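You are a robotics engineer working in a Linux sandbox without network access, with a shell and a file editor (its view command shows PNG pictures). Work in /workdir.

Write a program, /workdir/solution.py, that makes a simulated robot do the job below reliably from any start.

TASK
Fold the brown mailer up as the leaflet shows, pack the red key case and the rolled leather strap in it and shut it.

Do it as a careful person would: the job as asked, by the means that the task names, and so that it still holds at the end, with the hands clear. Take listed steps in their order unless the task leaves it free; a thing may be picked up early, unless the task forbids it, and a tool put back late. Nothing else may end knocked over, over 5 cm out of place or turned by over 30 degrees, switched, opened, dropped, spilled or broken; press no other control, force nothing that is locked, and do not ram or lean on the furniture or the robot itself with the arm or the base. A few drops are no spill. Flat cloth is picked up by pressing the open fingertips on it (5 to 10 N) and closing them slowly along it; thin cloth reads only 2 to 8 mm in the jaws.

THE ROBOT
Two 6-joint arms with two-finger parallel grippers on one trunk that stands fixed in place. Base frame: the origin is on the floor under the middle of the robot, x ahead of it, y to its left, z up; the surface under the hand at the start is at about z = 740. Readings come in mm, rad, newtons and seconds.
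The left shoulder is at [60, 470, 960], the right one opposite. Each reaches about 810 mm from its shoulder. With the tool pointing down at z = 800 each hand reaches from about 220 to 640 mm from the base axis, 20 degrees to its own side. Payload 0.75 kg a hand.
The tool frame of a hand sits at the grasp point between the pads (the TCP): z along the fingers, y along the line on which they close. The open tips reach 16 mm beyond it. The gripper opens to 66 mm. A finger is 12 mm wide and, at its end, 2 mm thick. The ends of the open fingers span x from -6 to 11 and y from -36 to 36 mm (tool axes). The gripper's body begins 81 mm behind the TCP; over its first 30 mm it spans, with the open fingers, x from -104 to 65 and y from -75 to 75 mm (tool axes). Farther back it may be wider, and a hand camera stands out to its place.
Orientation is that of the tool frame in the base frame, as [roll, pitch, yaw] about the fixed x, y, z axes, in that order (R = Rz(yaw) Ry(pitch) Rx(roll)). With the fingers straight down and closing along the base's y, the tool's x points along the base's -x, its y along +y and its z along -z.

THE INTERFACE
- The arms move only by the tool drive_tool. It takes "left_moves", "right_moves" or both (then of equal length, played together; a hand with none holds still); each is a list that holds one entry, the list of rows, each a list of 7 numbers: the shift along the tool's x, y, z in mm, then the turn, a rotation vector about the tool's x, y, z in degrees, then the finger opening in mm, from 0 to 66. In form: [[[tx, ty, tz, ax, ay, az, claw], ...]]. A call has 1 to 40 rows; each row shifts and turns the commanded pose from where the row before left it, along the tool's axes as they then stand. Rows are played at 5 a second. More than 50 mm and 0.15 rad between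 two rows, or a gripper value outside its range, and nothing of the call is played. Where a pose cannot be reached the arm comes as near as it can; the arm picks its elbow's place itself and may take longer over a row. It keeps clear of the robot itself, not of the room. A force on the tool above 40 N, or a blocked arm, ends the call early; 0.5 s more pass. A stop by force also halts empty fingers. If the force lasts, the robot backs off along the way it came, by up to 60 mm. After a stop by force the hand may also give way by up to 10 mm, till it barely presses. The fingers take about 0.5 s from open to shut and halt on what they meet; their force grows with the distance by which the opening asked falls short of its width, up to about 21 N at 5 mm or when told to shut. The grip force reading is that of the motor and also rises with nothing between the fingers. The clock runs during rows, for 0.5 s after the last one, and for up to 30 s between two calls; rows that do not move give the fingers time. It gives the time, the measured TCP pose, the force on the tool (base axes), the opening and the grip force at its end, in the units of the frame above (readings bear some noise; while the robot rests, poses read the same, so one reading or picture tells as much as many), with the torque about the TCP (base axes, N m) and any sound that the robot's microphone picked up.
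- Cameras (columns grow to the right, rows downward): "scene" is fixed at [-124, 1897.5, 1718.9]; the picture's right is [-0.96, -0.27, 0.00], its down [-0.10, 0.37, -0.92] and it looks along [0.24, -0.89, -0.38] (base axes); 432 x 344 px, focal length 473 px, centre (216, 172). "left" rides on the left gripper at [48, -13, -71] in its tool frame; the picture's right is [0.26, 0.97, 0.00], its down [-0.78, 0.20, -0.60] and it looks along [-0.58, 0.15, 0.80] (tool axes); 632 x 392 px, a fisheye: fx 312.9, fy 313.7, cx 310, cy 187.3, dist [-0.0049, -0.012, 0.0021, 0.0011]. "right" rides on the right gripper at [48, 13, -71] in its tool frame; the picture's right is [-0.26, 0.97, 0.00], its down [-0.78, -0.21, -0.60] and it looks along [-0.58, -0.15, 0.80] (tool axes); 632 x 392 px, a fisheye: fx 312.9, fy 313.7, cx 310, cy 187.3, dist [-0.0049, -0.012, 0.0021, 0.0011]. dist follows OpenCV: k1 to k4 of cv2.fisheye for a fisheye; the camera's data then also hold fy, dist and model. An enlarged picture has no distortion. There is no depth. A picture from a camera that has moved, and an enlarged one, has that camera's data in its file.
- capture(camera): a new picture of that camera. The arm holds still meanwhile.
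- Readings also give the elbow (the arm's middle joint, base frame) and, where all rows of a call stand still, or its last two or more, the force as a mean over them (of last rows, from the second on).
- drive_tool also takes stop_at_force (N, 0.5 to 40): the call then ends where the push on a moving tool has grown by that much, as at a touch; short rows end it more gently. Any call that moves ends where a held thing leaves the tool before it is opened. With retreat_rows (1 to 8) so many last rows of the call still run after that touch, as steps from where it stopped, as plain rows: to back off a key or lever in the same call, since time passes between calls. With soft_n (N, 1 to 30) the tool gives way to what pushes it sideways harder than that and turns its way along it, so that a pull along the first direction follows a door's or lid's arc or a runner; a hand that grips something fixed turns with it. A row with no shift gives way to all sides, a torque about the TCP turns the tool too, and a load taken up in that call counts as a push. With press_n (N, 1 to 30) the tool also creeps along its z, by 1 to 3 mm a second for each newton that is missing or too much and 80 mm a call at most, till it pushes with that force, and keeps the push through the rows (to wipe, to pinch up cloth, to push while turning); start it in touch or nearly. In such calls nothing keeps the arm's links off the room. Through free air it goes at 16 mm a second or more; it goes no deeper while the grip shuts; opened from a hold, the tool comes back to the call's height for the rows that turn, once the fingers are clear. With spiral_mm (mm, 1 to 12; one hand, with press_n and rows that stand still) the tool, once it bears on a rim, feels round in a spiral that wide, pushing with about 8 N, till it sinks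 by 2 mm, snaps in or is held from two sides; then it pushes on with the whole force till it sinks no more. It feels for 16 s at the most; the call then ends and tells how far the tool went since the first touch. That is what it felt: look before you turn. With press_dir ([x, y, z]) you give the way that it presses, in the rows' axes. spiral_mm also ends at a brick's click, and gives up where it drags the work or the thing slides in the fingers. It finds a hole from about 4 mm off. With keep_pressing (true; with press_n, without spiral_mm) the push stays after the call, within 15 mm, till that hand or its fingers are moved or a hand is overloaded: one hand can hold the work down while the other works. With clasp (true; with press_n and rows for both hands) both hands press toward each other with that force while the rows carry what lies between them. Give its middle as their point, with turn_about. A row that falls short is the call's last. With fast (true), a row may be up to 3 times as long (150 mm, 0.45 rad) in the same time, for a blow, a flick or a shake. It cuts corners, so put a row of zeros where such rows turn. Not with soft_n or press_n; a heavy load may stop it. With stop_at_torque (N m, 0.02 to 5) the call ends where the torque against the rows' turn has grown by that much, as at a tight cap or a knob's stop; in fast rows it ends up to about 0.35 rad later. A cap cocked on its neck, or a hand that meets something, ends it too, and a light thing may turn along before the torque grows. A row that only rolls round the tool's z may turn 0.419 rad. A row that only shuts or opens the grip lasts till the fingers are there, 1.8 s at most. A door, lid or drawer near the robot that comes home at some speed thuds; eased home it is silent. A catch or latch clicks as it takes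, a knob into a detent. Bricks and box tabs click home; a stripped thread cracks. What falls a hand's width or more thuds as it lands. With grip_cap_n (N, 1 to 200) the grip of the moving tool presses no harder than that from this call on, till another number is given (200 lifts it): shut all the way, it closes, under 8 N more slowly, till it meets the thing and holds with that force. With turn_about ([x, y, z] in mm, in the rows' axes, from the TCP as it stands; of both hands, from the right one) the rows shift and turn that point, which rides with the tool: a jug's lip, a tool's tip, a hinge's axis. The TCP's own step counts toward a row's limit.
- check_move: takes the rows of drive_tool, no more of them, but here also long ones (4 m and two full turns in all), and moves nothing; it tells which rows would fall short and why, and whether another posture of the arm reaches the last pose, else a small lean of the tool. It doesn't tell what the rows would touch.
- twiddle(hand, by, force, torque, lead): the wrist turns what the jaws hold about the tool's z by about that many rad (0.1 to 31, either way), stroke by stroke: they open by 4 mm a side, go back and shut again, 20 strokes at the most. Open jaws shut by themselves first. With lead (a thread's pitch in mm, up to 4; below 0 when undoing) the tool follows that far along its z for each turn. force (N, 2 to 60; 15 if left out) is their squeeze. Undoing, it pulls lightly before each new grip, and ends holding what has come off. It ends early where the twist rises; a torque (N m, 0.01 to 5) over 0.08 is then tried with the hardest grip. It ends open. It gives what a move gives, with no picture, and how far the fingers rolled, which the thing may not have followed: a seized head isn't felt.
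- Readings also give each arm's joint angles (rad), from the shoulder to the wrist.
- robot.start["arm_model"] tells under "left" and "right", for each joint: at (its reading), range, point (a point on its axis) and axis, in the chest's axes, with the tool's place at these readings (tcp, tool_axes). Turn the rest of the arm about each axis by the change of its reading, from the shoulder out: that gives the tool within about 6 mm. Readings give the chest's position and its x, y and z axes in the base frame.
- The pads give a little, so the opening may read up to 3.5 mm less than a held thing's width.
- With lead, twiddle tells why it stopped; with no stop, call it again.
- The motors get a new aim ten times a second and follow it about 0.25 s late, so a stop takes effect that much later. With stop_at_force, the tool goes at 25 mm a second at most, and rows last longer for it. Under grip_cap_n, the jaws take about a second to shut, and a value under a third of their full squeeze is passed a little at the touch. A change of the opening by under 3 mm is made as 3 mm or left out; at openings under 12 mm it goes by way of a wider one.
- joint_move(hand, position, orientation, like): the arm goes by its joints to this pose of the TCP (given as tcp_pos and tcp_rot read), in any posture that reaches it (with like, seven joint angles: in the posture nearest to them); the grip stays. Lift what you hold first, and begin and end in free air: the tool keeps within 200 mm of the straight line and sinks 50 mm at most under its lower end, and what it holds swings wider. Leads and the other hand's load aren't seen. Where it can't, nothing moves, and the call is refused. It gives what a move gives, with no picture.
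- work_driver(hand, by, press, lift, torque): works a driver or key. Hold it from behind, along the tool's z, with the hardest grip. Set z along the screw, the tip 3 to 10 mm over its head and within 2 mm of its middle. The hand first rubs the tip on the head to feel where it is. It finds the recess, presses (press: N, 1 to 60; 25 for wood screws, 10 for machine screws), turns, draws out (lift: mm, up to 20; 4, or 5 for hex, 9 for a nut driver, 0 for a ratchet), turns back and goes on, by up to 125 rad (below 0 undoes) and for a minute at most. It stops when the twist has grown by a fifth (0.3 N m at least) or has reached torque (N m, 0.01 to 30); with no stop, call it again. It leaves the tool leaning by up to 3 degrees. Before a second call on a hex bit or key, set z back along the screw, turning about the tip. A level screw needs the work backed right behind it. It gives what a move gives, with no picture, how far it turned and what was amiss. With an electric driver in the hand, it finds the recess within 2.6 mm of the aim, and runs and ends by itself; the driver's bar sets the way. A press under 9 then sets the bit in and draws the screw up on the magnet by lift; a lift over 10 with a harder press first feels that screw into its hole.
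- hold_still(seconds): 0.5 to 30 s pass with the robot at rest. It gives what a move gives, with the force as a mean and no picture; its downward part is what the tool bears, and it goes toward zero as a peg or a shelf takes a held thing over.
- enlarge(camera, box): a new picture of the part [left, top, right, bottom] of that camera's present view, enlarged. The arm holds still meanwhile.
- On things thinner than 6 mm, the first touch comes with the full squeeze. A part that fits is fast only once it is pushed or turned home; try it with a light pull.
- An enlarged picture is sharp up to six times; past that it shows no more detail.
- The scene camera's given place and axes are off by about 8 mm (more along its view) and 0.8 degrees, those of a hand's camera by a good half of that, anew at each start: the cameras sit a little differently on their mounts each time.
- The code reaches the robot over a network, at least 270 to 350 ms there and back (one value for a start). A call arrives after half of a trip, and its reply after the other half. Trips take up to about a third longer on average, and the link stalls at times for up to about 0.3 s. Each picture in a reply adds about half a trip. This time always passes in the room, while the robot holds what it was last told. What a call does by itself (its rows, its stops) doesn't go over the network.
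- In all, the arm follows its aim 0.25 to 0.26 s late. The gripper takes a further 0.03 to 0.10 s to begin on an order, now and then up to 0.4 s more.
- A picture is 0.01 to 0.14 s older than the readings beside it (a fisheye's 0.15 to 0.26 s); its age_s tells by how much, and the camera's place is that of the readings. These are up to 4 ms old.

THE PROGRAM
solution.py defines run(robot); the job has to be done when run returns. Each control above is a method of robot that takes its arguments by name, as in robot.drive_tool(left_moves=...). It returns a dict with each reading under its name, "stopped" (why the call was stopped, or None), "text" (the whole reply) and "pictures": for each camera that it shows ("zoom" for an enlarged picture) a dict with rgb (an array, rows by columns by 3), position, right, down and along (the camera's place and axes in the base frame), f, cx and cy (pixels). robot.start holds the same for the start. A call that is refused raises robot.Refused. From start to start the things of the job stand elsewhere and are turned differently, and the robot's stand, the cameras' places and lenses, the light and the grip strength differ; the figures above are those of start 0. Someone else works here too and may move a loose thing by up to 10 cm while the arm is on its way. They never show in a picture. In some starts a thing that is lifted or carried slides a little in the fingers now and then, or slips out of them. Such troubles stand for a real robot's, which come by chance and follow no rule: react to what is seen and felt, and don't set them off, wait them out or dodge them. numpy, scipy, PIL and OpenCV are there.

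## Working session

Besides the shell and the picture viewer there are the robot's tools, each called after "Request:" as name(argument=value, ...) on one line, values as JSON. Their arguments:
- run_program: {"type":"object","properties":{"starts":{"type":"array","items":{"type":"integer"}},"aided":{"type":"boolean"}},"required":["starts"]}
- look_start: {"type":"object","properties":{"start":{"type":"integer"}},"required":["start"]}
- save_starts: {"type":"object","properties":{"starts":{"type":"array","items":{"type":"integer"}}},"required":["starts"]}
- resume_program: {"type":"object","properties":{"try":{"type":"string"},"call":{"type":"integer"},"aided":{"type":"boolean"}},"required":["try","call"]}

Start 0 reads:
t: 0.0
left_tcp_pos: [273.0, 95.1, 1071.0]
left_tcp_rot: [3.128, -0.007, 3.138]
left_ft_force: [0.1, -0.1, -0.5]
left_wrist_torque: [-0.04, -0.03, -0.02]
left_width: 66.0
left_grasp_force: 0.1
left_joint angles: [1.054, 0.269, 0.0, 1.178, 0.0, 1.712, 1.051]
left_elbow: [128.0, 351.0, 1233.9]
right_tcp_pos: [420.6, -289.8, 1045.6]
right_tcp_rot: [-3.133, -0.01, -3.14]
right_ft_force: [1.0, 0.2, -0.9]
right_wrist_torque: [0.05, -0.01, 0.01]
right_width: 66.0
right_grasp_force: 0.0
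right_joint angles: [0.466, 0.159, 0.0, 1.417, -0.002, 1.58, 0.463]
right_elbow: [155.0, -422.0, 1247.1]
chest position: [0.1, 0.1, 960.0]
chest axes: [[1.0, -0.0004, 0.0], [0.0004, 1.0, 0.0], [0.0, 0.0, 1.0]]
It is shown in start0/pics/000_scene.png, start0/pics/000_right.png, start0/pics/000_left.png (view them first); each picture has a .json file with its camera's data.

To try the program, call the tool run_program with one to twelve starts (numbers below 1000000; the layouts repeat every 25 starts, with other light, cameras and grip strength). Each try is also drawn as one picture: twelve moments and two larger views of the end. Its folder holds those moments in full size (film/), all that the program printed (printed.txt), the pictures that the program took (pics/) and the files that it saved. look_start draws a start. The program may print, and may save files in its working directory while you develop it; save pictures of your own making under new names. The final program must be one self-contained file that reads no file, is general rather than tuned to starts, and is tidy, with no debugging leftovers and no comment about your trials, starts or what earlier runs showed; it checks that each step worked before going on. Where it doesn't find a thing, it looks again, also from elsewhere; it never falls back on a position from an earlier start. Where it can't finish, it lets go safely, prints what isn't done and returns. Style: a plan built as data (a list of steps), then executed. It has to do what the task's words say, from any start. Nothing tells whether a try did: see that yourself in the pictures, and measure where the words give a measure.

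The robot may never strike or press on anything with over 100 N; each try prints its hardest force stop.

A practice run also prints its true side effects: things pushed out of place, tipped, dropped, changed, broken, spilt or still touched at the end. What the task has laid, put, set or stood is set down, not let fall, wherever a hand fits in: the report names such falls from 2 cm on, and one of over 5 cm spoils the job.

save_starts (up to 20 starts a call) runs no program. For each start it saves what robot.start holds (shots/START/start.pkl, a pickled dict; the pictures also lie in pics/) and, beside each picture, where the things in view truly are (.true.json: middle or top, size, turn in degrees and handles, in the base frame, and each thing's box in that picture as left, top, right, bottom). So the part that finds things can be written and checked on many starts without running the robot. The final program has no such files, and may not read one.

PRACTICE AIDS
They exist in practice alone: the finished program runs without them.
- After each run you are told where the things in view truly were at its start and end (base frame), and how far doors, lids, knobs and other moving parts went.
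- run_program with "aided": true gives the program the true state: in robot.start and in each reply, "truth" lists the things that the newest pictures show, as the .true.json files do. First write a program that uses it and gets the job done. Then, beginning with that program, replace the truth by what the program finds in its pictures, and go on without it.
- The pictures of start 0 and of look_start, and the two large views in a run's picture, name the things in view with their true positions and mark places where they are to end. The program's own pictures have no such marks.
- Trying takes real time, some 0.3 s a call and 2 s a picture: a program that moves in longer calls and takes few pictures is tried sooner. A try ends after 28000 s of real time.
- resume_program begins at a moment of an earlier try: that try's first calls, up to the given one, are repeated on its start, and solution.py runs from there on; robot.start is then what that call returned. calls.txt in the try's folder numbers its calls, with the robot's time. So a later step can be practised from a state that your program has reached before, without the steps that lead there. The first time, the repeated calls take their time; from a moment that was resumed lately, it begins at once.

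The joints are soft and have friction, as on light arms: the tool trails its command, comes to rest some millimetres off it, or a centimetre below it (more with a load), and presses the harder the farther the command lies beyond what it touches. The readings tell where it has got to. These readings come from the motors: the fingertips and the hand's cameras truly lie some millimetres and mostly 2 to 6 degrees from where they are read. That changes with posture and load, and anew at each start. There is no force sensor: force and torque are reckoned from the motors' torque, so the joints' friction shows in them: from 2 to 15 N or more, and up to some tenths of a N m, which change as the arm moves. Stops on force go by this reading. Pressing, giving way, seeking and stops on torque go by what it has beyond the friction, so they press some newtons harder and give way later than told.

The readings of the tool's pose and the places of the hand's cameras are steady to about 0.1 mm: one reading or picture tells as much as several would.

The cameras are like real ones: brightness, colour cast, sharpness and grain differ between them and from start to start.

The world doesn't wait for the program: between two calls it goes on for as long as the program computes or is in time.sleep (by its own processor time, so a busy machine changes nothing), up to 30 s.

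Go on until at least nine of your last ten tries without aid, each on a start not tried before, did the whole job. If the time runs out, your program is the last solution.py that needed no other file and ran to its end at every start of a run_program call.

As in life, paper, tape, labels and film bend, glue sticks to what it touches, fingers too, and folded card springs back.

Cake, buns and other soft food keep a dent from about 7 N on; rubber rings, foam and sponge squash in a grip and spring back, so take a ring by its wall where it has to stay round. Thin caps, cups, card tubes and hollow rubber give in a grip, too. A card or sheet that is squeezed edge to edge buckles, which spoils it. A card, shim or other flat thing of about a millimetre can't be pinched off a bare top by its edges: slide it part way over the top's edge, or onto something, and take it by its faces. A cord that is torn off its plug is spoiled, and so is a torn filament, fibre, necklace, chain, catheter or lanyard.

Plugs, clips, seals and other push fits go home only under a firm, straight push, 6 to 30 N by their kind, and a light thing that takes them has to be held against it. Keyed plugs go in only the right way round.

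```bash
cd /workdir; ls -laR . | head -50; cat start0/pics/*.json; nproc; free -g; python3 -V
```

```text
.:
total 16
drwxr-xr-x  4 agent agent 4096 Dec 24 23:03 .
drwxr-xr-x 22 root  root  4096 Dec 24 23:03 ..
drwxr-xr-x  2 agent agent 4096 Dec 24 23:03 pics
drwxr-xr-x  3 agent agent 4096 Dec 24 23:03 start0

./pics:
total 8
drwxr-xr-x 2 agent agent 4096 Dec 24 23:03 .
drwxr-xr-x 4 agent agent 4096 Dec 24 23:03 ..

./start0:
total 12
drwxr-xr-x 3 agent agent 4096 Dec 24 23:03 .
drwxr-xr-x 4 agent agent 4096 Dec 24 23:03 ..
drwxr-xr-x 2 agent agent 4096 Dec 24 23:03 pics

./start0/pics:
total 924
drwxr-xr-x 2 agent agent   4096 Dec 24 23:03 .
drwxr-xr-x 3 agent agent   4096 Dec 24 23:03 ..
-rw-r--r-- 1 agent agent    271 Jan  1  1970 000_left.json
-rw-r--r-- 1 agent agent 367304 Jan  1  1970 000_left.png
-rw-r--r-- 1 agent agent    273 Jan  1  1970 000_right.json
-rw-r--r-- 1 agent agent 318428 Jan  1  1970 000_right.png
-rw-r--r-- 1 agent agent    195 Jan  1  1970 000_scene.json
-rw-r--r-- 1 agent agent 234269 Jan  1  1970 000_scene.png
{"position": [225.0, 81.1, 1141.9], "right": [-0.2518, 0.9676, 0.0171], "down": [0.7826, 0.1932, 0.5918], "along": [0.5693, 0.1624, -0.8059], "f": 312.9, "cx": 310.0, "cy": 187.3, "fy": 313.7, "dist": [-0.0049, -0.012, 0.0021, 0.0011], "model": "fisheye", "age_s": 0.162}{"position": [373.1, -277.6, 1117.9], "right": [0.2551, 0.9669, -0.0116], "down": [0.784, -0.1998, 0.5877], "along": [0.5659, -0.159, -0.8091], "f": 312.9, "cx": 310.0, "cy": 187.3, "fy": 313.7, "dist": [-0.0049, -0.012, 0.0021, 0.0011], "model": "fisheye", "age_s": 0.186}{"position": [-124.0, 1897.5, 1718.9], "right": [-0.9642, -0.265, 0.0], "down": [-0.101, 0.3673, -0.9246], "along": [0.245, -0.8915, -0.381], "f": 472.6, "cx": 216.0, "cy": 172.0, "age_s": 0.045}2
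               total        used        free      shared  buff/cache   available
Mem:               3           0           3           0           0           3
Swap:              0           0           0
Python 3.13.15
```

View /workdir/start0/pics/000_scene.png

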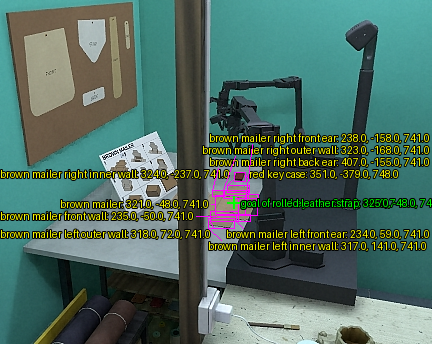

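View /workdir/start0/pics/000_right.png

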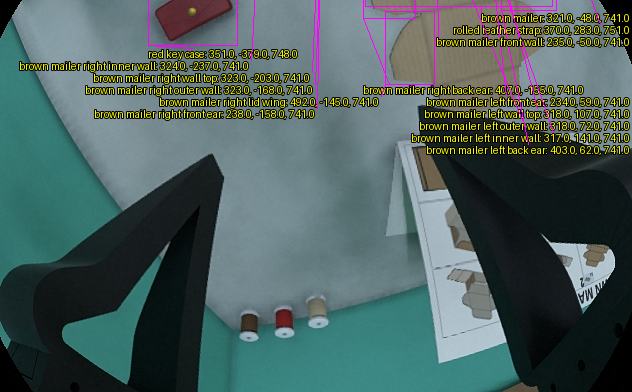

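View /workdir/start0/pics/000_left.png

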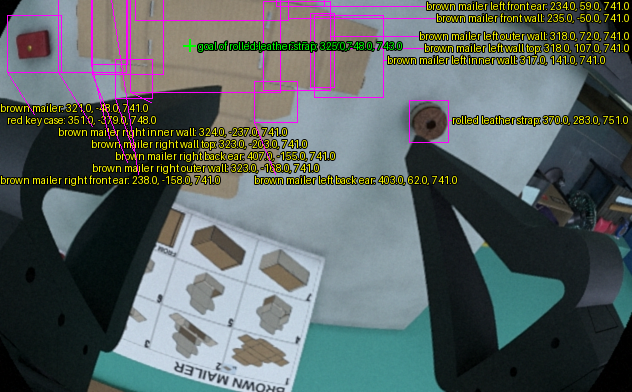

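Request:
save_starts(starts=[0,1,2,3,4,5,6,7,8,9,10,11])

```text
shots/0: start.pkl, pics/000_scene.true.json, pics/000_right.true.json, pics/000_left.true.json
shots/1: start.pkl, pics/000_scene.true.json, pics/000_right.true.json, pics/000_left.true.json
shots/2: start.pkl, pics/000_scene.true.json, pics/000_right.true.json, pics/000_left.true.json
shots/3: start.pkl, pics/000_scene.true.json, pics/000_right.true.json, pics/000_left.true.json
shots/4: start.pkl, pics/000_scene.true.json, pics/000_right.true.json, pics/000_left.true.json
shots/5: start.pkl, pics/000_scene.true.json, pics/000_right.true.json, pics/000_left.true.json
shots/6: start.pkl, pics/000_scene.true.json, pics/000_right.true.json, pics/000_left.true.json
shots/7: start.pkl, pics/000_scene.true.json, pics/000_right.true.json, pics/000_left.true.json
shots/8: start.pkl, pics/000_scene.true.json, pics/000_right.true.json, pics/000_left.true.json
shots/9: start.pkl, pics/000_scene.true.json, pics/000_right.true.json, pics/000_left.true.json
shots/10: start.pkl, pics/000_scene.true.json, pics/000_right.true.json, pics/000_left.true.json
shots/11: start.pkl, pics/000_scene.true.json, pics/000_right.true.json, pics/000_left.true.json
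```

```bash
cd /workdir; ls -R shots | head -40; cat shots/0/pics/*scene*.true.json; pip list 2>/dev/null
```

```text
shots:
0
1
10
11
2
3
4
5
6
7
8
9

shots/0:
pics
start.pkl

shots/0/pics:
000_left.json
000_left.png
000_left.true.json
000_right.json
000_right.png
000_right.true.json
000_scene.json
000_scene.png
000_scene.true.json

shots/1:
pics
start.pkl

shots/1/pics:
000_left.json
000_left.png
000_left.true.json
000_right.json
000_right.png
000_right.true.json
{"time_s": 0.0, "things": [{"name": "brown mailer", "centre": [321.0, -48.0, 741.0], "size": [176.0, 108.0, 3.0], "yaw": -89.0, "tilt": 0, "foot_top_z": [740.0, 743.0], "box": [215, 195, 245, 214]}, {"name": "red key case", "centre": [351.0, -379.0, 748.0], "size": [85.0, 46.0, 16.0], "yaw": 94.0, "tilt": 0, "foot_top_z": [740.0, 756.0], "box": [234, 172, 245, 181]}, {"name": "brown mailer inside", "top": [325.0, -48.0, 743.0], "size": [132.0, 81.0], "yaw": -89.0}, {"name": "rolled leather strap", "centre": [370.0, 283.0, 751.0], "size": [54.0, 54.0, 22.0], "yaw": -90.0, "tilt": 0, "foot_top_z": [740.0, 762.0]}, {"name": "brown mailer right inner wall", "centre": [324.0, -237.0, 741.0], "handles": [[324.0, -260.0, 741.0]], "moves": "turns", "axis": [-1.0, -0.02, 0.0], "pivot": [323.0, -206.0, 741.0], "now": 0.0, "shut_open": [90.0, 0.0], "box": [227, 185, 249, 192]}, {"name": "brown mailer right wall top", "centre": [323.0, -203.0, 741.0], "moves": "turns", "axis": [-1.0, -0.02, 0.0], "pivot": [323.0, -199.0, 741.0], "now": 0.0, "shut_open": [90.0, 0.0]}, {"name": "brown mailer right back ear", "centre": [407.0, -155.0, 741.0], "handles": [[403.0, -174.0, 741.0]], "moves": "turns", "axis": [-1.0, -0.02, 0.0], "pivot": [408.0, -131.0, 741.0], "now": 0.0, "shut_open": [90.0, 0.0], "box": [212, 190, 224, 196]},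 {"name": "brown mailer left front ear", "centre": [234.0, 59.0, 741.0], "handles": [[238.0, 77.0, 741.0]], "moves": "turns", "axis": [1.0, 0.02, 0.0], "pivot": [233.0, 35.0, 741.0], "now": -0.0, "shut_open": [90.0, 0.0], "box": [236, 214, 250, 221]}, {"name": "brown mailer left wall top", "centre": [318.0, 107.0, 741.0], "moves": "turns", "axis": [1.0, 0.02, 0.0], "pivot": [318.0, 103.0, 741.0], "now": 0.0, "shut_open": [90.0, 0.0]}, {"name": "brown mailer left outer wall", "centre": [318.0, 72.0, 741.0], "moves": "turns", "axis": [1.0, 0.02, 0.0], "pivot": [319.0, 40.0, 741.0], "now": -0.0, "shut_open": [90.0, 0.0], "box": [210, 211, 238, 221]}, {"name": "brown mailer left inner wall", "centre": [317.0, 141.0, 741.0], "handles": [[317.0, 164.0, 741.0]], "moves": "turns", "axis": [1.0, 0.02, 0.0], "pivot": [318.0, 110.0, 741.0], "now": 0.0, "shut_open": [90.0, 0.0], "box": [208, 218, 234, 228]}, {"name": "brown mailer right outer wall", "centre": [323.0, -168.0, 741.0], "moves": "turns", "axis": [-1.0, -0.02, 0.0], "pivot": [322.0, -136.0, 741.0], "now": -0.0, "shut_open": [90.0, 0.0], "box": [223, 190, 248, 198]}, {"name": "brown mailer right lid wing", "centre": [492.0, -145.0, 741.0], "handles": [[503.0, -168.0, 741.0]], "moves": "turns", "axis": [-1.0, -0.02, 0.0], "pivot": [490.0, -122.0, 741.0], "now": 0.0, "shut_open": [90.0, 0.0]}, {"name": "brown mailer left back ear", "centre": [403.0, 62.0, 741.0], "handles": [[398.0, 80.0, 741.0]], "moves": "turns", "axis": [1.0, 0.02, 0.0], "pivot": [405.0, 38.0, 741.0], "now": 0.0, "shut_open": [90.0, 0.0]}, {"name": "brown mailer front wall", "centre": [235.0, -50.0, 741.0], "moves": "turns", "axis": [-0.02, 1.0, 0.0], "pivot": [267.0, -49.0, 741.0], "now": 0.0, "shut_open": [90.0, 0.0], "box": [238, 198, 257, 215]}, {"name":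 "brown mailer right front ear", "centre": [238.0, -158.0, 741.0], "handles": [[243.0, -176.0, 741.0]], "moves": "turns", "axis": [-1.0, -0.02, 0.0], "pivot": [236.0, -135.0, 741.0], "now": -0.0, "shut_open": [90.0, 0.0], "box": [246, 194, 258, 200]}]}
```

```bash
cd /workdir; cat > t0.py <<'E'
import json,glob,pickle
for s in range(12):
    d={}
    for f in glob.glob(f'shots/{s}/pics/*.true.json'):
        for t in json.load(open(f))['things']: d[t['name']]=t
    print('==',s)
    for k in sorted(d):
        t=dict(d[k]); t.pop('box',None); t.pop('name')
        if s==0 or 'moves' not in t: print(k,t)
    st=pickle.load(open(f'shots/{s}/start.pkl','rb'))
    print(st['left_tcp_pos'],st['right_tcp_pos'],st['pictures']['scene']['position'])
st=pickle.load(open('shots/0/start.pkl','rb'))
for k,v in st.items():
    if k!='pictures': print(k,v)
print({k:(v if k!='rgb' else v.shape) for k,v in st['pictures']['left'].items()})
E
python3 t0.py; python3 -c "import cv2,scipy,numpy;print(cv2.__version__,scipy.__version__,numpy.__version__)"; python3 -c "import mujoco"; python3 -c "import matplotlib"; which gcc g++
```

```text
== 0
brown mailer {'centre': [321.0, -48.0, 741.0], 'size': [176.0, 108.0, 3.0], 'yaw': -89.0, 'tilt': 0, 'foot_top_z': [740.0, 743.0]}
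brown mailer front wall {'centre': [235.0, -50.0, 741.0], 'moves': 'turns', 'axis': [-0.02, 1.0, 0.0], 'pivot': [267.0, -49.0, 741.0], 'now': 0.0, 'shut_open': [90.0, 0.0]}
brown mailer inside {'top': [325.0, -48.0, 743.0], 'size': [132.0, 81.0], 'yaw': -89.0}
brown mailer left back ear {'centre': [403.0, 62.0, 741.0], 'handles': [[398.0, 80.0, 741.0]], 'moves': 'turns', 'axis': [1.0, 0.02, 0.0], 'pivot': [405.0, 38.0, 741.0], 'now': 0.0, 'shut_open': [90.0, 0.0]}
brown mailer left front ear {'centre': [234.0, 59.0, 741.0], 'handles': [[238.0, 77.0, 741.0]], 'moves': 'turns', 'axis': [1.0, 0.02, 0.0], 'pivot': [233.0, 35.0, 741.0], 'now': -0.0, 'shut_open': [90.0, 0.0]}
brown mailer left inner wall {'centre': [317.0, 141.0, 741.0], 'handles': [[317.0, 164.0, 741.0]], 'moves': 'turns', 'axis': [1.0, 0.02, 0.0], 'pivot': [318.0, 110.0, 741.0], 'now': 0.0, 'shut_open': [90.0, 0.0]}
brown mailer left outer wall {'centre': [318.0, 72.0, 741.0], 'moves': 'turns', 'axis': [1.0, 0.02, 0.0], 'pivot': [319.0, 40.0, 741.0], 'now': -0.0, 'shut_open': [90.0, 0.0]}
brown mailer left wall top {'centre': [318.0, 107.0, 741.0], 'moves': 'turns', 'axis': [1.0, 0.02, 0.0], 'pivot': [318.0, 103.0, 741.0], 'now': 0.0, 'shut_open': [90.0, 0.0]}
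brown mailer right back ear {'centre': [407.0, -155.0, 741.0], 'handles': [[403.0, -174.0, 741.0]], 'moves': 'turns', 'axis': [-1.0, -0.02, 0.0], 'pivot': [408.0, -131.0, 741.0], 'now': 0.0, 'shut_open': [90.0, 0.0]}
brown mailer right front ear {'centre': [238.0, -158.0, 741.0], 'handles': [[243.0, -176.0, 741.0]], 'moves': 'turns', 'axis': [-1.0, -0.02, 0.0], 'pivot': [236.0, -135.0, 741.0], 'now': -0.0, 'shut_open': [90.0, 0.0]}
brown mailer right inner wall {'centre': [324.0, -237.0, 741.0], 'handles': [[324.0, -260.0, 741.0]], 'moves': 'turns', 'axis': [-1.0, -0.02, 0.0], 'pivot': [323.0, -206.0, 741.0], 'now': 0.0, 'shut_open': [90.0, 0.0]}
brown mailer right lid wing {'centre': [492.0, -145.0, 741.0], 'handles': [[503.0, -168.0, 741.0]], 'moves': 'turns', 'axis': [-1.0, -0.02, 0.0], 'pivot': [490.0, -122.0, 741.0], 'now': 0.0, 'shut_open': [90.0, 0.0]}
brown mailer right outer wall {'centre': [323.0, -168.0, 741.0], 'moves': 'turns', 'axis': [-1.0, -0.02, 0.0], 'pivot': [322.0, -136.0, 741.0], 'now': -0.0, 'shut_open': [90.0, 0.0]}
brown mailer right wall top {'centre': [323.0, -203.0, 741.0], 'moves': 'turns', 'axis': [-1.0, -0.02, 0.0], 'pivot': [323.0, -199.0, 741.0], 'now': 0.0, 'shut_open': [90.0, 0.0]}
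red key case {'centre': [351.0, -379.0, 748.0], 'size': [85.0, 46.0, 16.0], 'yaw': 94.0, 'tilt': 0, 'foot_top_z': [740.0, 756.0]}
rolled leather strap {'centre': [370.0, 283.0, 751.0], 'size': [54.0, 54.0, 22.0], 'yaw': -90.0, 'tilt': 0, 'foot_top_z': [740.0, 762.0]}
[273.0, 95.1, 1071.0] [420.6, -289.8, 1045.6] [-124.  1897.5 1718.9]
== 1
brown mailer {'centre': [312.0, -113.0, 741.0], 'size': [176.0, 108.0, 3.0], 'yaw': -57.0, 'tilt': 0, 'foot_top_z': [740.0, 743.0]}
brown mailer inside {'top': [315.0, -111.0, 743.0], 'size': [132.0, 81.0], 'yaw': -57.0}
red key case {'centre': [307.0, -436.0, 748.0], 'size': [85.0, 46.0, 16.0], 'yaw': -81.0, 'tilt': 0, 'foot_top_z': [740.0, 756.0]}
rolled leather strap {'centre': [320.0, 283.0, 751.0], 'size': [54.0, 54.0, 22.0], 'yaw': -90.0, 'tilt': 0, 'foot_top_z': [740.0, 762.0]}
[351.2, 26.8, 1033.9] [443.3, -373.7, 1031.3] [ 103.7 -318.4 1808.5]
== 2
brown mailer {'centre': [348.0, -114.0, 741.0], 'size': [176.0, 108.0, 3.0], 'yaw': -110.0, 'tilt': 0, 'foot_top_z': [740.0, 743.0]}
brown mailer inside {'top': [352.0, -115.0, 743.0], 'size': [132.0, 81.0], 'yaw': -110.0}
red key case {'centre': [342.0, -438.0, 748.0], 'size': [85.0, 46.0, 16.0], 'yaw': 87.0, 'tilt': 0, 'foot_top_z': [740.0, 756.0]}
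rolled leather strap {'centre': [370.0, 283.0, 751.0], 'size': [54.0, 54.0, 22.0], 'yaw': -90.0, 'tilt': 0, 'foot_top_z': [740.0, 762.0]}
[347.3, 59.4, 1036.6] [348.1, -318.8, 981.6] [ 142.3  769.1 1299.1]
== 3
brown mailer {'centre': [330.0, -109.0, 741.0], 'size': [176.0, 108.0, 3.0], 'yaw': -59.0, 'tilt': 0, 'foot_top_z': [740.0, 743.0]}
brown mailer inside {'top': [334.0, -107.0, 743.0], 'size': [132.0, 81.0], 'yaw': -59.0}
red key case {'centre': [357.0, -441.0, 748.0], 'size': [85.0, 46.0, 16.0], 'yaw': 80.0, 'tilt': 0, 'foot_top_z': [740.0, 756.0]}
rolled leather strap {'centre': [370.0, 283.0, 751.0], 'size': [54.0, 54.0, 22.0], 'yaw': -90.0, 'tilt': 0, 'foot_top_z': [740.0, 762.0]}
[287.4, 21.3, 1049.2] [351.4, -308.4, 1067.7] [ 251.1 -283.  1800.6]
== 4
brown mailer {'centre': [367.0, -119.0, 741.0], 'size': [176.0, 108.0, 3.0], 'yaw': -107.0, 'tilt': 0, 'foot_top_z': [740.0, 743.0]}
brown mailer inside {'top': [370.0, -120.0, 743.0], 'size': [132.0, 81.0], 'yaw': -107.0}
red key case {'centre': [349.0, -371.0, 748.0], 'size': [85.0, 46.0, 16.0], 'yaw': -9.0, 'tilt': 0, 'foot_top_z': [740.0, 756.0]}
rolled leather strap {'centre': [370.0, 283.0, 751.0], 'size': [54.0, 54.0, 22.0], 'yaw': -90.0, 'tilt': 0, 'foot_top_z': [740.0, 762.0]}
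[348.0, 49.6, 969.1] [350.1, -228.8, 1062.5] [   6.6   16.4 2128.3]
== 5
brown mailer {'centre': [310.0, -104.0, 741.0], 'size': [176.0, 108.0, 3.0], 'yaw': -97.0, 'tilt': 0, 'foot_top_z': [740.0, 743.0]}
brown mailer inside {'top': [314.0, -105.0, 743.0], 'size': [132.0, 81.0], 'yaw': -97.0}
red key case {'centre': [397.0, -346.0, 748.0], 'size': [85.0, 46.0, 16.0], 'yaw': 103.0, 'tilt': 0, 'foot_top_z': [740.0, 756.0]}
rolled leather strap {'centre': [370.0, 283.0, 751.0], 'size': [54.0, 54.0, 22.0], 'yaw': -90.0, 'tilt': 0, 'foot_top_z': [740.0, 762.0]}
[284.8, 48.4, 1045.8] [401.9, -284.1, 987.5] [  44.2 -152.6 2096.2]
== 6
brown mailer {'centre': [361.0, -91.0, 741.0], 'size': [176.0, 108.0, 3.0], 'yaw': -105.0, 'tilt': 0, 'foot_top_z': [740.0, 743.0]}
brown mailer inside {'top': [365.0, -92.0, 743.0], 'size': [132.0, 81.0], 'yaw': -105.0}
red key case {'centre': [373.0, -435.0, 748.0], 'size': [85.0, 46.0, 16.0], 'yaw': 72.0, 'tilt': 0, 'foot_top_z': [740.0, 756.0]}
rolled leather strap {'centre': [370.0, 283.0, 751.0], 'size': [54.0, 54.0, 22.0], 'yaw': -90.0, 'tilt': 0, 'foot_top_z': [740.0, 762.0]}
[278.8, 75.5, 1073.4] [392.1, -243.7, 1032.3] [ 243.6 -281.8 1813.3]
== 7
brown mailer {'centre': [345.0, -129.0, 741.0], 'size': [176.0, 108.0, 3.0], 'yaw': -123.0, 'tilt': 0, 'foot_top_z': [740.0, 743.0]}
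brown mailer inside {'top': [348.0, -131.0, 743.0], 'size': [132.0, 81.0], 'yaw': -123.0}
red key case {'centre': [355.0, -436.0, 748.0], 'size': [85.0, 46.0, 16.0], 'yaw': 169.0, 'tilt': 0, 'foot_top_z': [740.0, 756.0]}
rolled leather strap {'centre': [370.0, 283.0, 751.0], 'size': [54.0, 54.0, 22.0], 'yaw': -90.0, 'tilt': 0, 'foot_top_z': [740.0, 762.0]}
[348.3, 52.8, 1009.5] [451.5, -364.4, 1031.7] [  71.9  714.5 1243.3]
== 8
brown mailer {'centre': [350.0, -108.0, 741.0], 'size': [176.0, 108.0, 3.0], 'yaw': -115.0, 'tilt': 0, 'foot_top_z': [740.0, 743.0]}
brown mailer inside {'top': [354.0, -110.0, 743.0], 'size': [132.0, 81.0], 'yaw': -115.0}
red key case {'centre': [378.0, -420.0, 748.0], 'size': [85.0, 46.0, 16.0], 'yaw': -112.0, 'tilt': 0, 'foot_top_z': [740.0, 756.0]}
rolled leather strap {'centre': [370.0, 283.0, 751.0], 'size': [54.0, 54.0, 22.0], 'yaw': -90.0, 'tilt': 0, 'foot_top_z': [740.0, 762.0]}
[349.2, 43.2, 1014.7] [346.3, -233.7, 1064.7] [   7.6  705.1 1196.1]
== 9
brown mailer {'centre': [342.0, -122.0, 741.0], 'size': [176.0, 108.0, 3.0], 'yaw': -81.0, 'tilt': 0, 'foot_top_z': [740.0, 743.0]}
brown mailer inside {'top': [346.0, -122.0, 743.0], 'size': [132.0, 81.0], 'yaw': -81.0}
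red key case {'centre': [401.0, -435.0, 748.0], 'size': [85.0, 46.0, 16.0], 'yaw': 165.0, 'tilt': 0, 'foot_top_z': [740.0, 756.0]}
rolled leather strap {'centre': [370.0, 283.0, 751.0], 'size': [54.0, 54.0, 22.0], 'yaw': -90.0, 'tilt': 0, 'foot_top_z': [740.0, 762.0]}
[350.3, 31.5, 983.7] [399.0, -398.7, 977.3] [  54.5  705.6 1242.9]
== 10
brown mailer {'centre': [361.0, -119.0, 741.0], 'size': [176.0, 108.0, 3.0], 'yaw': -89.0, 'tilt': 0, 'foot_top_z': [740.0, 743.0]}
brown mailer inside {'top': [365.0, -119.0, 743.0], 'size': [132.0, 81.0], 'yaw': -89.0}
red key case {'centre': [360.0, -434.0, 748.0], 'size': [85.0, 46.0, 16.0], 'yaw': -155.0, 'tilt': 0, 'foot_top_z': [740.0, 756.0]}
rolled leather strap {'centre': [370.0, 283.0, 751.0], 'size': [54.0, 54.0, 22.0], 'yaw': -90.0, 'tilt': 0, 'foot_top_z': [740.0, 762.0]}
[348.9, 51.6, 1018.2] [373.9, -328.3, 992.1] [  67.8  716.7 1249.7]
== 11
brown mailer {'centre': [332.0, -81.0, 741.0], 'size': [176.0, 108.0, 3.0], 'yaw': -86.0, 'tilt': 0, 'foot_top_z': [740.0, 743.0]}
brown mailer inside {'top': [336.0, -81.0, 743.0], 'size': [132.0, 81.0], 'yaw': -86.0}
red key case {'centre': [400.0, -377.0, 748.0], 'size': [85.0, 46.0, 16.0], 'yaw': -122.0, 'tilt': 0, 'foot_top_z': [740.0, 756.0]}
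rolled leather strap {'centre': [370.0, 283.0, 751.0], 'size': [54.0, 54.0, 22.0], 'yaw': -90.0, 'tilt': 0, 'foot_top_z': [740.0, 762.0]}
[349.2, 44.1, 988.8] [395.7, -327.0, 993.3] [ 276.9 -122.5 1819.1]
stopped None
text t: 0.0
left_tcp_pos: [273.0, 95.1, 1071.0]
left_tcp_rot: [3.128, -0.007, 3.138]
left_ft_force: [0.1, -0.1, -0.5]
left_wrist_torque: [-0.04, -0.03, -0.02]
left_width: 66.0
left_grasp_force: 0.1
left_joint angles: [1.054, 0.269, 0.0, 1.178, 0.0, 1.712, 1.051]
left_elbow: [128.0, 351.0, 1233.9]
right_tcp_pos: [420.6, -289.8, 1045.6]
right_tcp_rot: [-3.133, -0.01, -3.14]
right_ft_force: [1.0, 0.2, -0.9]
right_wrist_torque: [0.05, -0.01, 0.01]
right_width: 66.0
right_grasp_force: 0.0
right_joint angles: [0.466, 0.159, 0.0, 1.417, -0.002, 1.58, 0.463]
right_elbow: [155.0, -422.0, 1247.1]
chest position: [0.1, 0.1, 960.0]
chest axes: [[1.0, -0.0004, 0.0], [0.0004, 1.0, 0.0], [0.0, 0.0, 1.0]]
t 0.0
left_tcp_pos [273.0, 95.1, 1071.0]
left_tcp_rot [3.128, -0.007, 3.138]
left_ft_force [0.1, -0.1, -0.5]
left_wrist_torque [-0.04, -0.03, -0.02]
left_width 66.0
left_grasp_force 0.1
left_joint angles [1.054, 0.269, 0.0, 1.178, 0.0, 1.712, 1.051]
left_elbow [128.0, 351.0, 1233.9]
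right_tcp_pos [420.6, -289.8, 1045.6]
right_tcp_rot [-3.133, -0.01, -3.14]
right_ft_force [1.0, 0.2, -0.9]
right_wrist_torque [0.05, -0.01, 0.01]
right_width 66.0
right_grasp_force 0.0
right_joint angles [0.466, 0.159, 0.0, 1.417, -0.002, 1.58, 0.463]
right_elbow [155.0, -422.0, 1247.1]
chest position [0.1, 0.1, 960.0]
chest axes [[1.0, -0.0004, 0.0], [0.0004, 1.0, 0.0], [0.0, 0.0, 1.0]]
arm_model {'left': {'at': [1.054, 0.26808, 0.0, 1.17862, 0.0, 1.71199, 1.04982], 'range': [[-3.05433, 3.05433], [-1.81514, 1.22173], [0.0, 0.0], [0.03491, 3.10669], [-3.05433, 3.05433], [-1.8326, 2.19911], [-3.05433, 3.05433]], 'point': [[60.0, 470.0, -48.0], [60.0, 470.0, 0.0], [60.0, 470.0, 0.0], [127.6, 351.0, 273.5], [225.7, 178.5, 298.3], [274.7, 92.2, 310.7], [273.8, 93.7, 205.9]], 'axis': [[0.0, 0.0, -1.0], [0.8694, 0.494, 0.0], [0.0, 0.0, 0.0], [0.8694, 0.494, 0.0], [-0.4902, 0.8628, -0.1238], [0.8695, 0.494, 0.0], [0.0085, -0.0149, 0.9999]], 'slides': [False, False, False, False, False, False, False], 'tcp': [273.1, 95.1, 111.0], 'tool_axes': [[-1.0, 0.0034, 0.0077], [0.0035, 0.9999, 0.0148], [-0.0077, 0.0149, -0.9999]]}, 'right': {'at': [0.4653, 0.1583, 0.0, 1.41773, -0.00209, 1.58022, 0.46304], 'range': [[-3.05433, 3.05433], [-1.81514, 1.22173], [0.0, 0.0], [0.03491, 3.10669], [-3.05433, 3.05433], [-1.8326, 2.19911], [-3.05433, 3.05433]], 'point': [[60.0, -470.0, -48.1], [60.0, -470.0, 0.0], [60.0, -470.0, 0.0], [154.8, -422.4, 286.9], [333.5, -332.7, 285.8], [422.9, -287.8, 285.3], [421.7, -288.7, 180.6]], 'axis': [[0.0, 0.0, 1.0], [-0.4486, 0.8937, 0.0], [0.0, 0.0, 0.0], [-0.4486, 0.8937, 0.0], [0.8937, 0.4486, -0.0051], [-0.4486, 0.8937, -0.0021], [-0.012, -0.0084, -0.9999]], 'slides': [False, False, False, False, False, False, False], 'tcp': [420.6, -289.5, 85.6], 'tool_axes':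 [[-0.9999, -0.0013, 0.0112], [-0.0014, 1.0, -0.0084], [-0.0112, -0.0084, -0.9999]]}}
{'position': array([ 225. ,   81.1, 1141.9]), 'right': array([-0.2518,  0.9676,  0.0171]), 'down': array([0.7826, 0.1932, 0.5918]), 'along': array([ 0.5693,  0.1624, -0.8059]), 'f': 312.9, 'cx': 310.0, 'cy': 187.3, 'fy': 313.7, 'dist': array([-0.0049, -0.012 ,  0.0021,  0.0011]), 'model': 'fisheye', 'age_s': 0.162, 'rgb': (392, 632, 3)}
4.12.0 1.16.1 2.3.5Traceback (most recent call last):
  File "<string>", line 1, in <module>
    import matplotlib
ModuleNotFoundError: No module named 'matplotlib'
which: no gcc in (/usr/local/sbin:/usr/local/bin:/usr/sbin:/usr/bin:/sbin:/bin)
which: no g++ in (/usr/local/sbin:/usr/local/bin:/usr/sbin:/usr/bin:/sbin:/bin)
```

Request:
save_starts(starts=[12,13,14,15,16,17,18,19,20,21,22,23,24])

```text
shots/12: start.pkl, pics/000_scene.true.json, pics/000_right.true.json, pics/000_left.true.json
shots/13: start.pkl, pics/000_scene.true.json, pics/000_right.true.json, pics/000_left.true.json
shots/14: start.pkl, pics/000_scene.true.json, pics/000_right.true.json, pics/000_left.true.json
shots/15: start.pkl, pics/000_scene.true.json, pics/000_right.true.json, pics/000_left.true.json
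shots/16: start.pkl, pics/000_scene.true.json, pics/000_right.true.json, pics/000_left.true.json
shots/17: start.pkl, pics/000_scene.true.json, pics/000_right.true.json, pics/000_left.true.json
shots/18: start.pkl, pics/000_scene.true.json, pics/000_right.true.json, pics/000_left.true.json
shots/19: start.pkl, pics/000_scene.true.json, pics/000_right.true.json, pics/000_left.true.json
shots/20: start.pkl, pics/000_scene.true.json, pics/000_right.true.json, pics/000_left.true.json
shots/21: start.pkl, pics/000_scene.true.json, pics/000_right.true.json, pics/000_left.true.json
shots/22: start.pkl, pics/000_scene.true.json, pics/000_right.true.json, pics/000_left.true.json
shots/23: start.pkl, pics/000_scene.true.json, pics/000_right.true.json, pics/000_left.true.json
shots/24: start.pkl, pics/000_scene.true.json, pics/000_right.true.json, pics/000_left.true.json
```

```bash
cd /workdir; cat > t1.py <<'E'
import json,glob,pickle,cv2,numpy as np
ims=[]
for s in range(25):
    d={}
    for f in glob.glob(f'shots/{s}/pics/*.true.json'):
        for t in json.load(open(f))['things']: d[t['name']]=t
    st=pickle.load(open(f'shots/{s}/start.pkl','rb'))
    print(s,[(d[k]['centre'][:2],d[k]['yaw']) if k in d else None for k in ['brown mailer','red key case','rolled leather strap']], st['pictures']['scene']['position'], st['chest position'])
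    ims.append(cv2.imread(f'shots/{s}/pics/000_scene.png'))
print([i.shape for i in ims])
ims=[cv2.resize(i,(432,344)) for i in ims]
cv2.imwrite('pics/m1.png',np.vstack([np.hstack(ims[r*4:r*4+4]) for r in range(3)]))
cv2.imwrite('pics/m2.png',np.vstack([np.hstack(ims[12+r*4:12+r*4+4]) for r in range(3)]))
E
python3 t1.py; python3 -c "import mujoco;print(mujoco.__version__)"
```

```text
0 [([321.0, -48.0], -89.0), ([351.0, -379.0], 94.0), ([370.0, 283.0], -90.0)] [-124.  1897.5 1718.9] [0.1, 0.1, 960.0]
1 [([312.0, -113.0], -57.0), ([307.0, -436.0], -81.0), ([320.0, 283.0], -90.0)] [ 103.7 -318.4 1808.5] [0.2, -0.1, 960.1]
2 [([348.0, -114.0], -110.0), ([342.0, -438.0], 87.0), ([370.0, 283.0], -90.0)] [ 142.3  769.1 1299.1] [-0.1, 0.2, 959.8]
3 [([330.0, -109.0], -59.0), ([357.0, -441.0], 80.0), ([370.0, 283.0], -90.0)] [ 251.1 -283.  1800.6] [-0.1, 0.0, 960.1]
4 [([367.0, -119.0], -107.0), ([349.0, -371.0], -9.0), ([370.0, 283.0], -90.0)] [   6.6   16.4 2128.3] [-0.1, 0.0, 959.9]
5 [([310.0, -104.0], -97.0), ([397.0, -346.0], 103.0), ([370.0, 283.0], -90.0)] [  44.2 -152.6 2096.2] [-0.3, 0.2, 960.0]
6 [([361.0, -91.0], -105.0), ([373.0, -435.0], 72.0), ([370.0, 283.0], -90.0)] [ 243.6 -281.8 1813.3] [-0.1, 0.0, 960.2]
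7 [([345.0, -129.0], -123.0), ([355.0, -436.0], 169.0), ([370.0, 283.0], -90.0)] [  71.9  714.5 1243.3] [0.2, -0.1, 959.9]
8 [([350.0, -108.0], -115.0), ([378.0, -420.0], -112.0), ([370.0, 283.0], -90.0)] [   7.6  705.1 1196.1] [-0.1, -0.1, 960.0]
9 [([342.0, -122.0], -81.0), ([401.0, -435.0], 165.0), ([370.0, 283.0], -90.0)] [  54.5  705.6 1242.9] [-0.0, 0.2, 960.0]
10 [([361.0, -119.0], -89.0), ([360.0, -434.0], -155.0), ([370.0, 283.0], -90.0)] [  67.8  716.7 1249.7] [-0.2, 0.1, 960.0]
11 [([332.0, -81.0], -86.0), ([400.0, -377.0], -122.0), ([370.0, 283.0], -90.0)] [ 276.9 -122.5 1819.1] [0.1, -0.1, 960.0]
12 [([353.0, -110.0], -100.0), ([354.0, -414.0], 54.0), ([370.0, 283.0], -90.0)] [ 119.2  760.4 1179.7] [-0.1, -0.1, 960.1]
13 [([320.0, -93.0], -85.0), ([383.0, -435.0], 19.0), ([370.0, 283.0], -90.0)] [ 303.2  810.7 1070.1] [-0.1, 0.1, 959.9]
14 [([331.0, -92.0], -82.0), ([398.0, -393.0], 59.0), ([370.0, 283.0], -90.0)] [  61.   691.7 1251.2] [0.1, -0.3, 960.1]
15 [([375.0, -94.0], -119.0), ([397.0, -429.0], 41.0), ([420.0, 283.0], -90.0)] [  -4.9 1061.1 1311.2] [-0.1, -0.2, 960.0]
16 [([367.0, -99.0], -127.0), ([331.0, -417.0], 5.0), ([370.0, 283.0], -90.0)] [ 296.2  780.  1226.1] [0.1, 0.1, 960.1]
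17 [([402.0, -122.0], -109.0), ([422.0, -403.0], -108.0), ([420.0, 283.0], -90.0)] [-658.8 1050.  1443.5] [0.2, 0.0, 959.9]
18 [([330.0, -47.0], -90.0), ([389.0, -404.0], -60.0), ([370.0, 283.0], -90.0)] [  56.1  745.  1101.3] [-0.0, 0.2, 960.1]
19 [([385.0, -118.0], -116.0), ([390.0, -359.0], 15.0), ([370.0, 283.0], -90.0)] [  70.8  763.1 1208.7] [0.0, 0.0, 959.9]
20 [([382.0, -94.0], -99.0), ([352.0, -435.0], 48.0), ([370.0, 283.0], -90.0)] [  94.8  747.2 1248.4] [-0.0, 0.0, 960.1]
21 [([327.0, -90.0], -85.0), ([386.0, -374.0], -114.0), ([370.0, 283.0], -90.0)] [  76.   712.5 1205.6] [-0.1, -0.1, 960.1]
22 [([358.0, -101.0], -111.0), ([359.0, -363.0], 179.0), ([370.0, 283.0], -90.0)] [-318.7 -447.5 1267.4] [-0.0, -0.0, 960.0]
23 [([343.0, -90.0], -76.0), ([363.0, -431.0], -175.0), ([370.0, 283.0], -90.0)] [  90.9  722.8 1267.5] [-0.1, 0.0, 960.1]
24 [([314.0, -87.0], -84.0), ([360.0, -377.0], -26.0), ([370.0, 283.0], -90.0)] [  99.8 -416.2 2037.9] [-0.0, -0.1, 960.0]
[(344, 432, 3), (344, 432, 3), (344, 432, 3), (344, 432, 3), (344, 432, 3), (344, 432, 3), (344, 432, 3), (344, 432, 3), (344, 432, 3), (344, 432, 3), (344, 432, 3), (344, 432, 3), (344, 432, 3), (344, 432, 3), (344, 432, 3), (344, 432, 3), (344, 432, 3), (344, 432, 3), (344, 432, 3), (344, 432, 3), (344, 432, 3), (344, 432, 3), (344, 432, 3), (344, 432, 3), (344, 432, 3)]
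3.10.0
```

View /workdir/pics/m1.png

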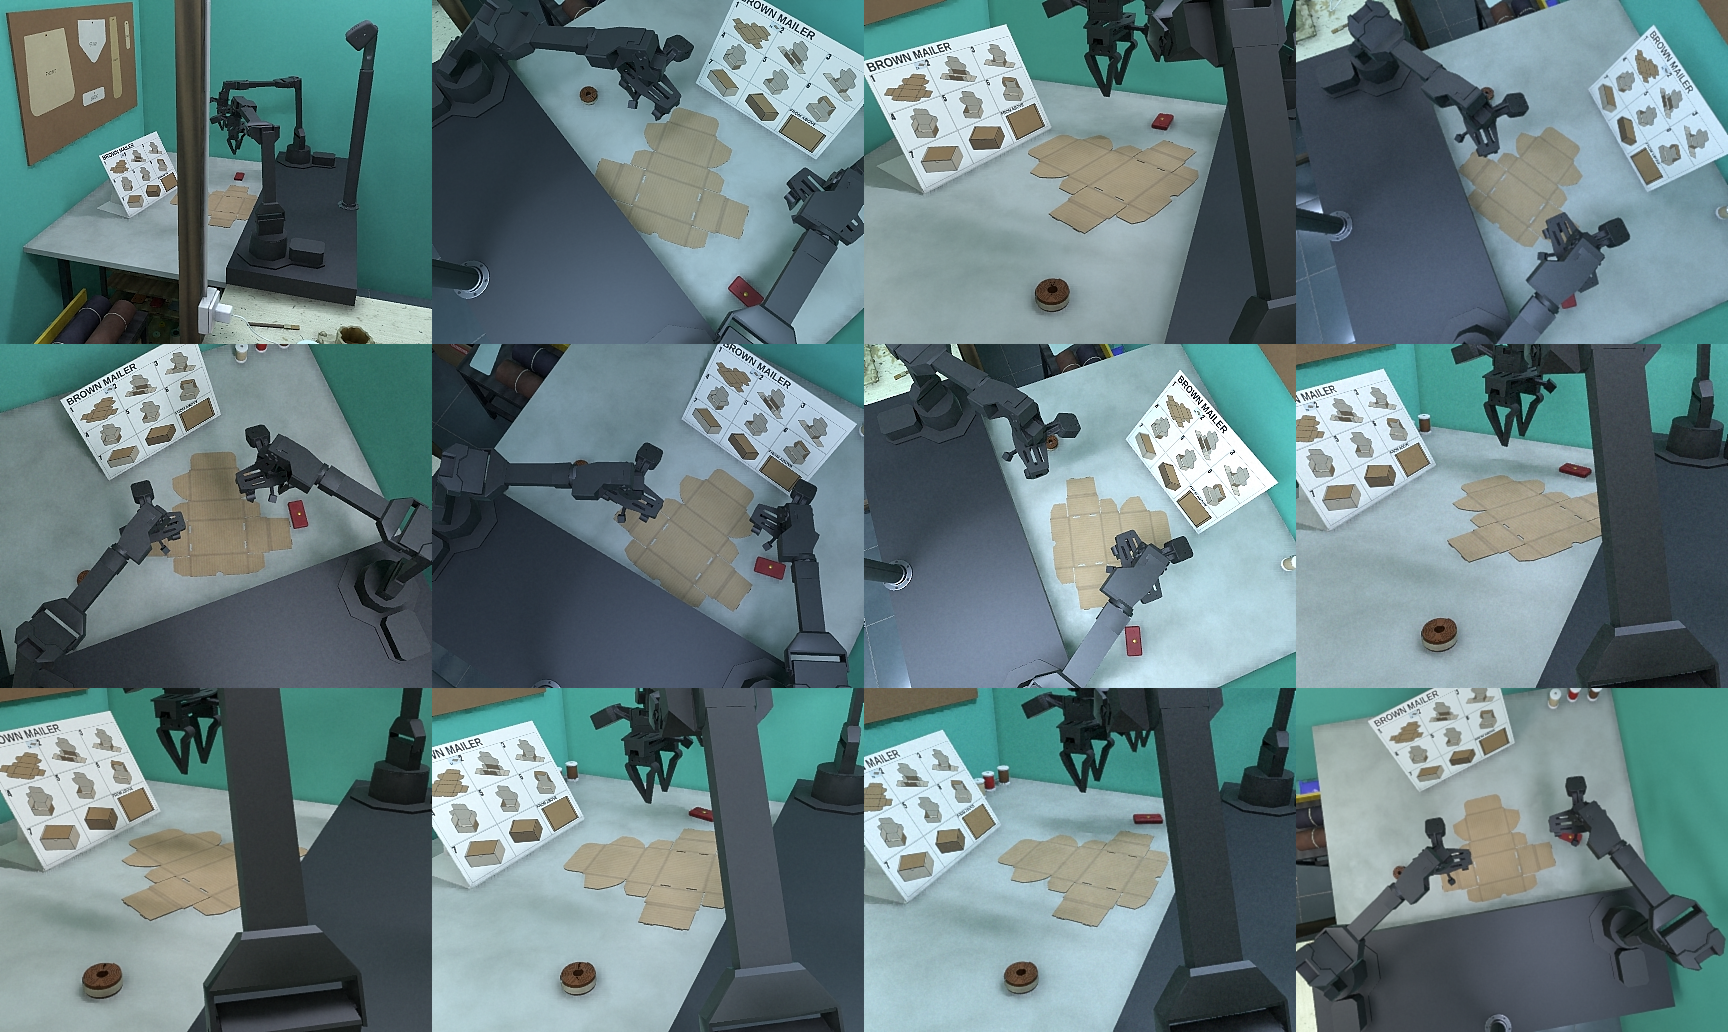

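```bash
cd /workdir; cat > solution.py <<'E'
import numpy as np
def run(robot):
    for b in [[0,20,200,200],[0,60,70,130],[45,50,115,120],[90,35,160,105],[15,85,95,165],[70,75,140,145],[110,60,190,140],[25,125,115,195],[90,110,200,175],[150,120,350,250]]:
        r=robot.enlarge(camera='scene',box=b)
        print(r['text'], r['pictures']['zoom']['rgb'].shape)
    print([m for m in dir(robot) if not m.startswith('_')])
E
```

```text
(no output)
```

Request:
run_program(starts=[2], aided=true)

```text
start 2: the program ran to its end; ended at 5 s after 10 calls; force stops 0; side effects: none; picture: runs/003_start2/film.png
truly, at the start (base frame, mm): brown mailer middle [348.0, -114.0, 741.0], turned -110.0 degrees; red key case middle [342.0, -438.0, 748.0], turned 87.0 degrees; brown mailer inside top [352.0, -115.0, 743.0], turned -110.0 degrees; rolled leather strap middle [370.0, 283.0, 751.0], turned -90.0 degrees; brown mailer right inner wall middle [282.0, -291.0, 741.0], turned to 0.0 degrees (shut 90.0, open 0.0); brown mailer right wall top middle [294.0, -259.0, 741.0], turned to 0.0 degrees (shut 90.0, open 0.0); brown mailer right back ear middle [389.0, -245.0, 741.0], turned to 0.0 degrees (shut 90.0, open 0.0); brown mailer right outer wall middle [306.0, -226.0, 741.0], turned to -0.0 degrees (shut 90.0, open 0.0); brown mailer right lid wing middle [472.0, -267.0, 741.0], turned to 0.0 degrees (shut 90.0, open 0.0); brown mailer right front ear middle [231.0, -187.0, 741.0], turned to -0.0 degrees (shut 90.0, open 0.0); brown mailer left wall top middle [402.0, 31.0, 741.0], turned to 0.0 degrees (shut 90.0, open 0.0); brown mailer left inner wall middle [414.0, 63.0, 741.0], turned to 0.0 degrees (shut 90.0, open 0.0); brown mailer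 left front ear middle [307.0, 17.0, 741.0], turned to -0.0 degrees (shut 90.0, open 0.0); brown mailer left outer wall middle [390.0, -2.0, 741.0], turned to -0.0 degrees (shut 90.0, open 0.0); brown mailer back wall middle [428.0, -144.0, 741.0], turned to -0.0 degrees (shut 90.0, open 0.0); brown mailer lid middle [507.0, -173.0, 741.0], turned to -0.0 degrees (shut 90.0, open 0.0)
truly, at the end (base frame, mm): brown mailer middle [348.0, -114.0, 741.0], turned -110.0 degrees; red key case middle [342.0, -438.0, 748.0], turned 87.0 degrees; brown mailer inside top [352.0, -115.0, 743.0], turned -110.0 degrees; rolled leather strap middle [370.0, 283.0, 751.0], turned -90.0 degrees; brown mailer right inner wall middle [282.0, -291.0, 741.0], turned to 0.0 degrees (shut 90.0, open 0.0); brown mailer right wall top middle [294.0, -259.0, 741.0], turned to 0.0 degrees (shut 90.0, open 0.0); brown mailer right back ear middle [389.0, -245.0, 741.0], turned to 0.0 degrees (shut 90.0, open 0.0); brown mailer right outer wall middle [306.0, -226.0, 741.0], turned to -0.0 degrees (shut 90.0, open 0.0); brown mailer right lid wing middle [472.0, -267.0, 741.0], turned to 0.0 degrees (shut 90.0, open 0.0); brown mailer right front ear middle [231.0, -187.0, 741.0], turned to -0.0 degrees (shut 90.0, open 0.0); brown mailer left wall top middle [402.0, 31.0, 741.0], turned to 0.0 degrees (shut 90.0, open 0.0); brown mailer left inner wall middle [414.0, 63.0, 741.0], turned to 0.0 degrees (shut 90.0, open 0.0); brown mailer left front ear middle [307.0, 17.0, 741.0], turned to -0.0 degrees (shut 90.0, open 0.0); brown mailer left outer wall middle [390.0, -2.0, 741.0], turned to -0.0 degrees (shut 90.0, open 0.0); brown mailer back wall middle [428.0, -144.0, 741.0], turned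 to -0.0 degrees (shut 90.0, open 0.0); brown mailer lid middle [507.0, -173.0, 741.0], turned to -0.0 degrees (shut 90.0, open 0.0)
truly, parts that move: brown mailer right inner wall turns from 90 (shut) to 0 (open) degrees: 0 at the start, 0 to 0 on the way, 0 at the end; brown mailer right wall top turns from 90 (shut) to 0 (open) degrees: 0 at the start, 0 to 0 on the way, 0 at the end; brown mailer right back ear turns from 90 (shut) to 0 (open) degrees: 0 at the start, 0 to 0 on the way, 0 at the end; brown mailer right outer wall turns from 90 (shut) to 0 (open) degrees: -0 at the start, -0 to -0 on the way, -0 at the end; brown mailer right lid wing turns from 90 (shut) to 0 (open) degrees: 0 at the start, 0 to 0 on the way, 0 at the end; brown mailer right front ear turns from 90 (shut) to 0 (open) degrees: -0 at the start, -0 to -0 on the way, -0 at the end; brown mailer left wall top turns from 90 (shut) to 0 (open) degrees: 0 at the start, 0 to 0 on the way, 0 at the end; brown mailer left inner wall turns from 90 (shut) to 0 (open) degrees: 0 at the start, 0 to 0 on the way, 0 at the end
1.91 times; it has an f, cx and cy of its own (344, 432, 3)
4.91 times; it has an f, cx and cy of its own (344, 432, 3)
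4.91 times; it has an f, cx and cy of its own (344, 432, 3)
4.91 times; it has an f, cx and cy of its own (344, 432, 3)
4.30 times; it has an f, cx and cy of its own (344, 432, 3)
4.91 times; it has an f, cx and cy of its own (344, 432, 3)
4.30 times; it has an f, cx and cy of its own (344, 432, 3)
4.80 times; it has an f, cx and cy of its own (344, 432, 3)
3.93 times; it has an f, cx and cy of its own (344, 432, 3)
2.16 times; it has an f, cx and cy of its own (344, 432, 3)
['Refused', 'start']
```

```bash
cd /workdir; ls runs/003_start2 runs/003_start2/*/; cat runs/003_start2/calls.txt; cat > mont.py <<'E'
import sys,cv2,numpy as np
def mont(out,files,cols=3,w=None):
    ims=[cv2.imread(f) if isinstance(f,str) else f for f in files]
    if w: ims=[cv2.resize(i,(w,int(i.shape[0]*w/i.shape[1])),interpolation=cv2.INTER_CUBIC if w>i.shape[1] else cv2.INTER_AREA) for i in ims]
    for i,f in zip(ims,files):
        if isinstance(f,str): cv2.putText(i,f.split('/')[-1][:-4],(3,14),0,0.5,(0,255,255),1)
    H=max(i.shape[0] for i in ims); W=max(i.shape[1] for i in ims)
    rows=(len(ims)+cols-1)//cols
    M=np.zeros((rows*H,cols*W,3),np.uint8)
    for k,i in enumerate(ims): M[k//cols*H:k//cols*H+i.shape[0],k%cols*W:k%cols*W+i.shape[1]]=i
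    cv2.imwrite(out,M)
if __name__=='__main__':
    mont(sys.argv[1],sys.argv[4:],int(sys.argv[2]),int(sys.argv[3]))
E
python3 mont.py pics/m.png 3 600 $(ls runs/003_start2/pics/*zoom*.png | head -9)
```

```text
runs/003_start2:
calls.txt
film
film.png
pics
printed.txt
solution.py

runs/003_start2/film/:
00_0s.png
01_0s.png
02_0s.png
03_0s.png
04_0s.png
05_0s.png
06_5s.png
07_5s.png
08_5s.png
09_5s.png
10_5s.png
11_5s.png

runs/003_start2/pics/:
000_left.json
000_left.png
000_right.json
000_right.png
000_scene.json
000_scene.png
001_zoom.json
001_zoom.png
002_zoom.json
002_zoom.png
003_zoom.json
003_zoom.png
004_zoom.json
004_zoom.png
005_zoom.json
005_zoom.png
006_zoom.json
006_zoom.png
007_zoom.json
007_zoom.png
008_zoom.json
008_zoom.png
009_zoom.json
009_zoom.png
010_zoom.json
010_zoom.png
1 0.2 s enlarge
2 0.7 s enlarge
3 1.1 s enlarge
4 1.6 s enlarge
5 2.1 s enlarge
6 2.6 s enlarge
7 3.2 s enlarge
8 3.7 s enlarge
9 4.3 s enlarge
10 4.8 s enlarge
```

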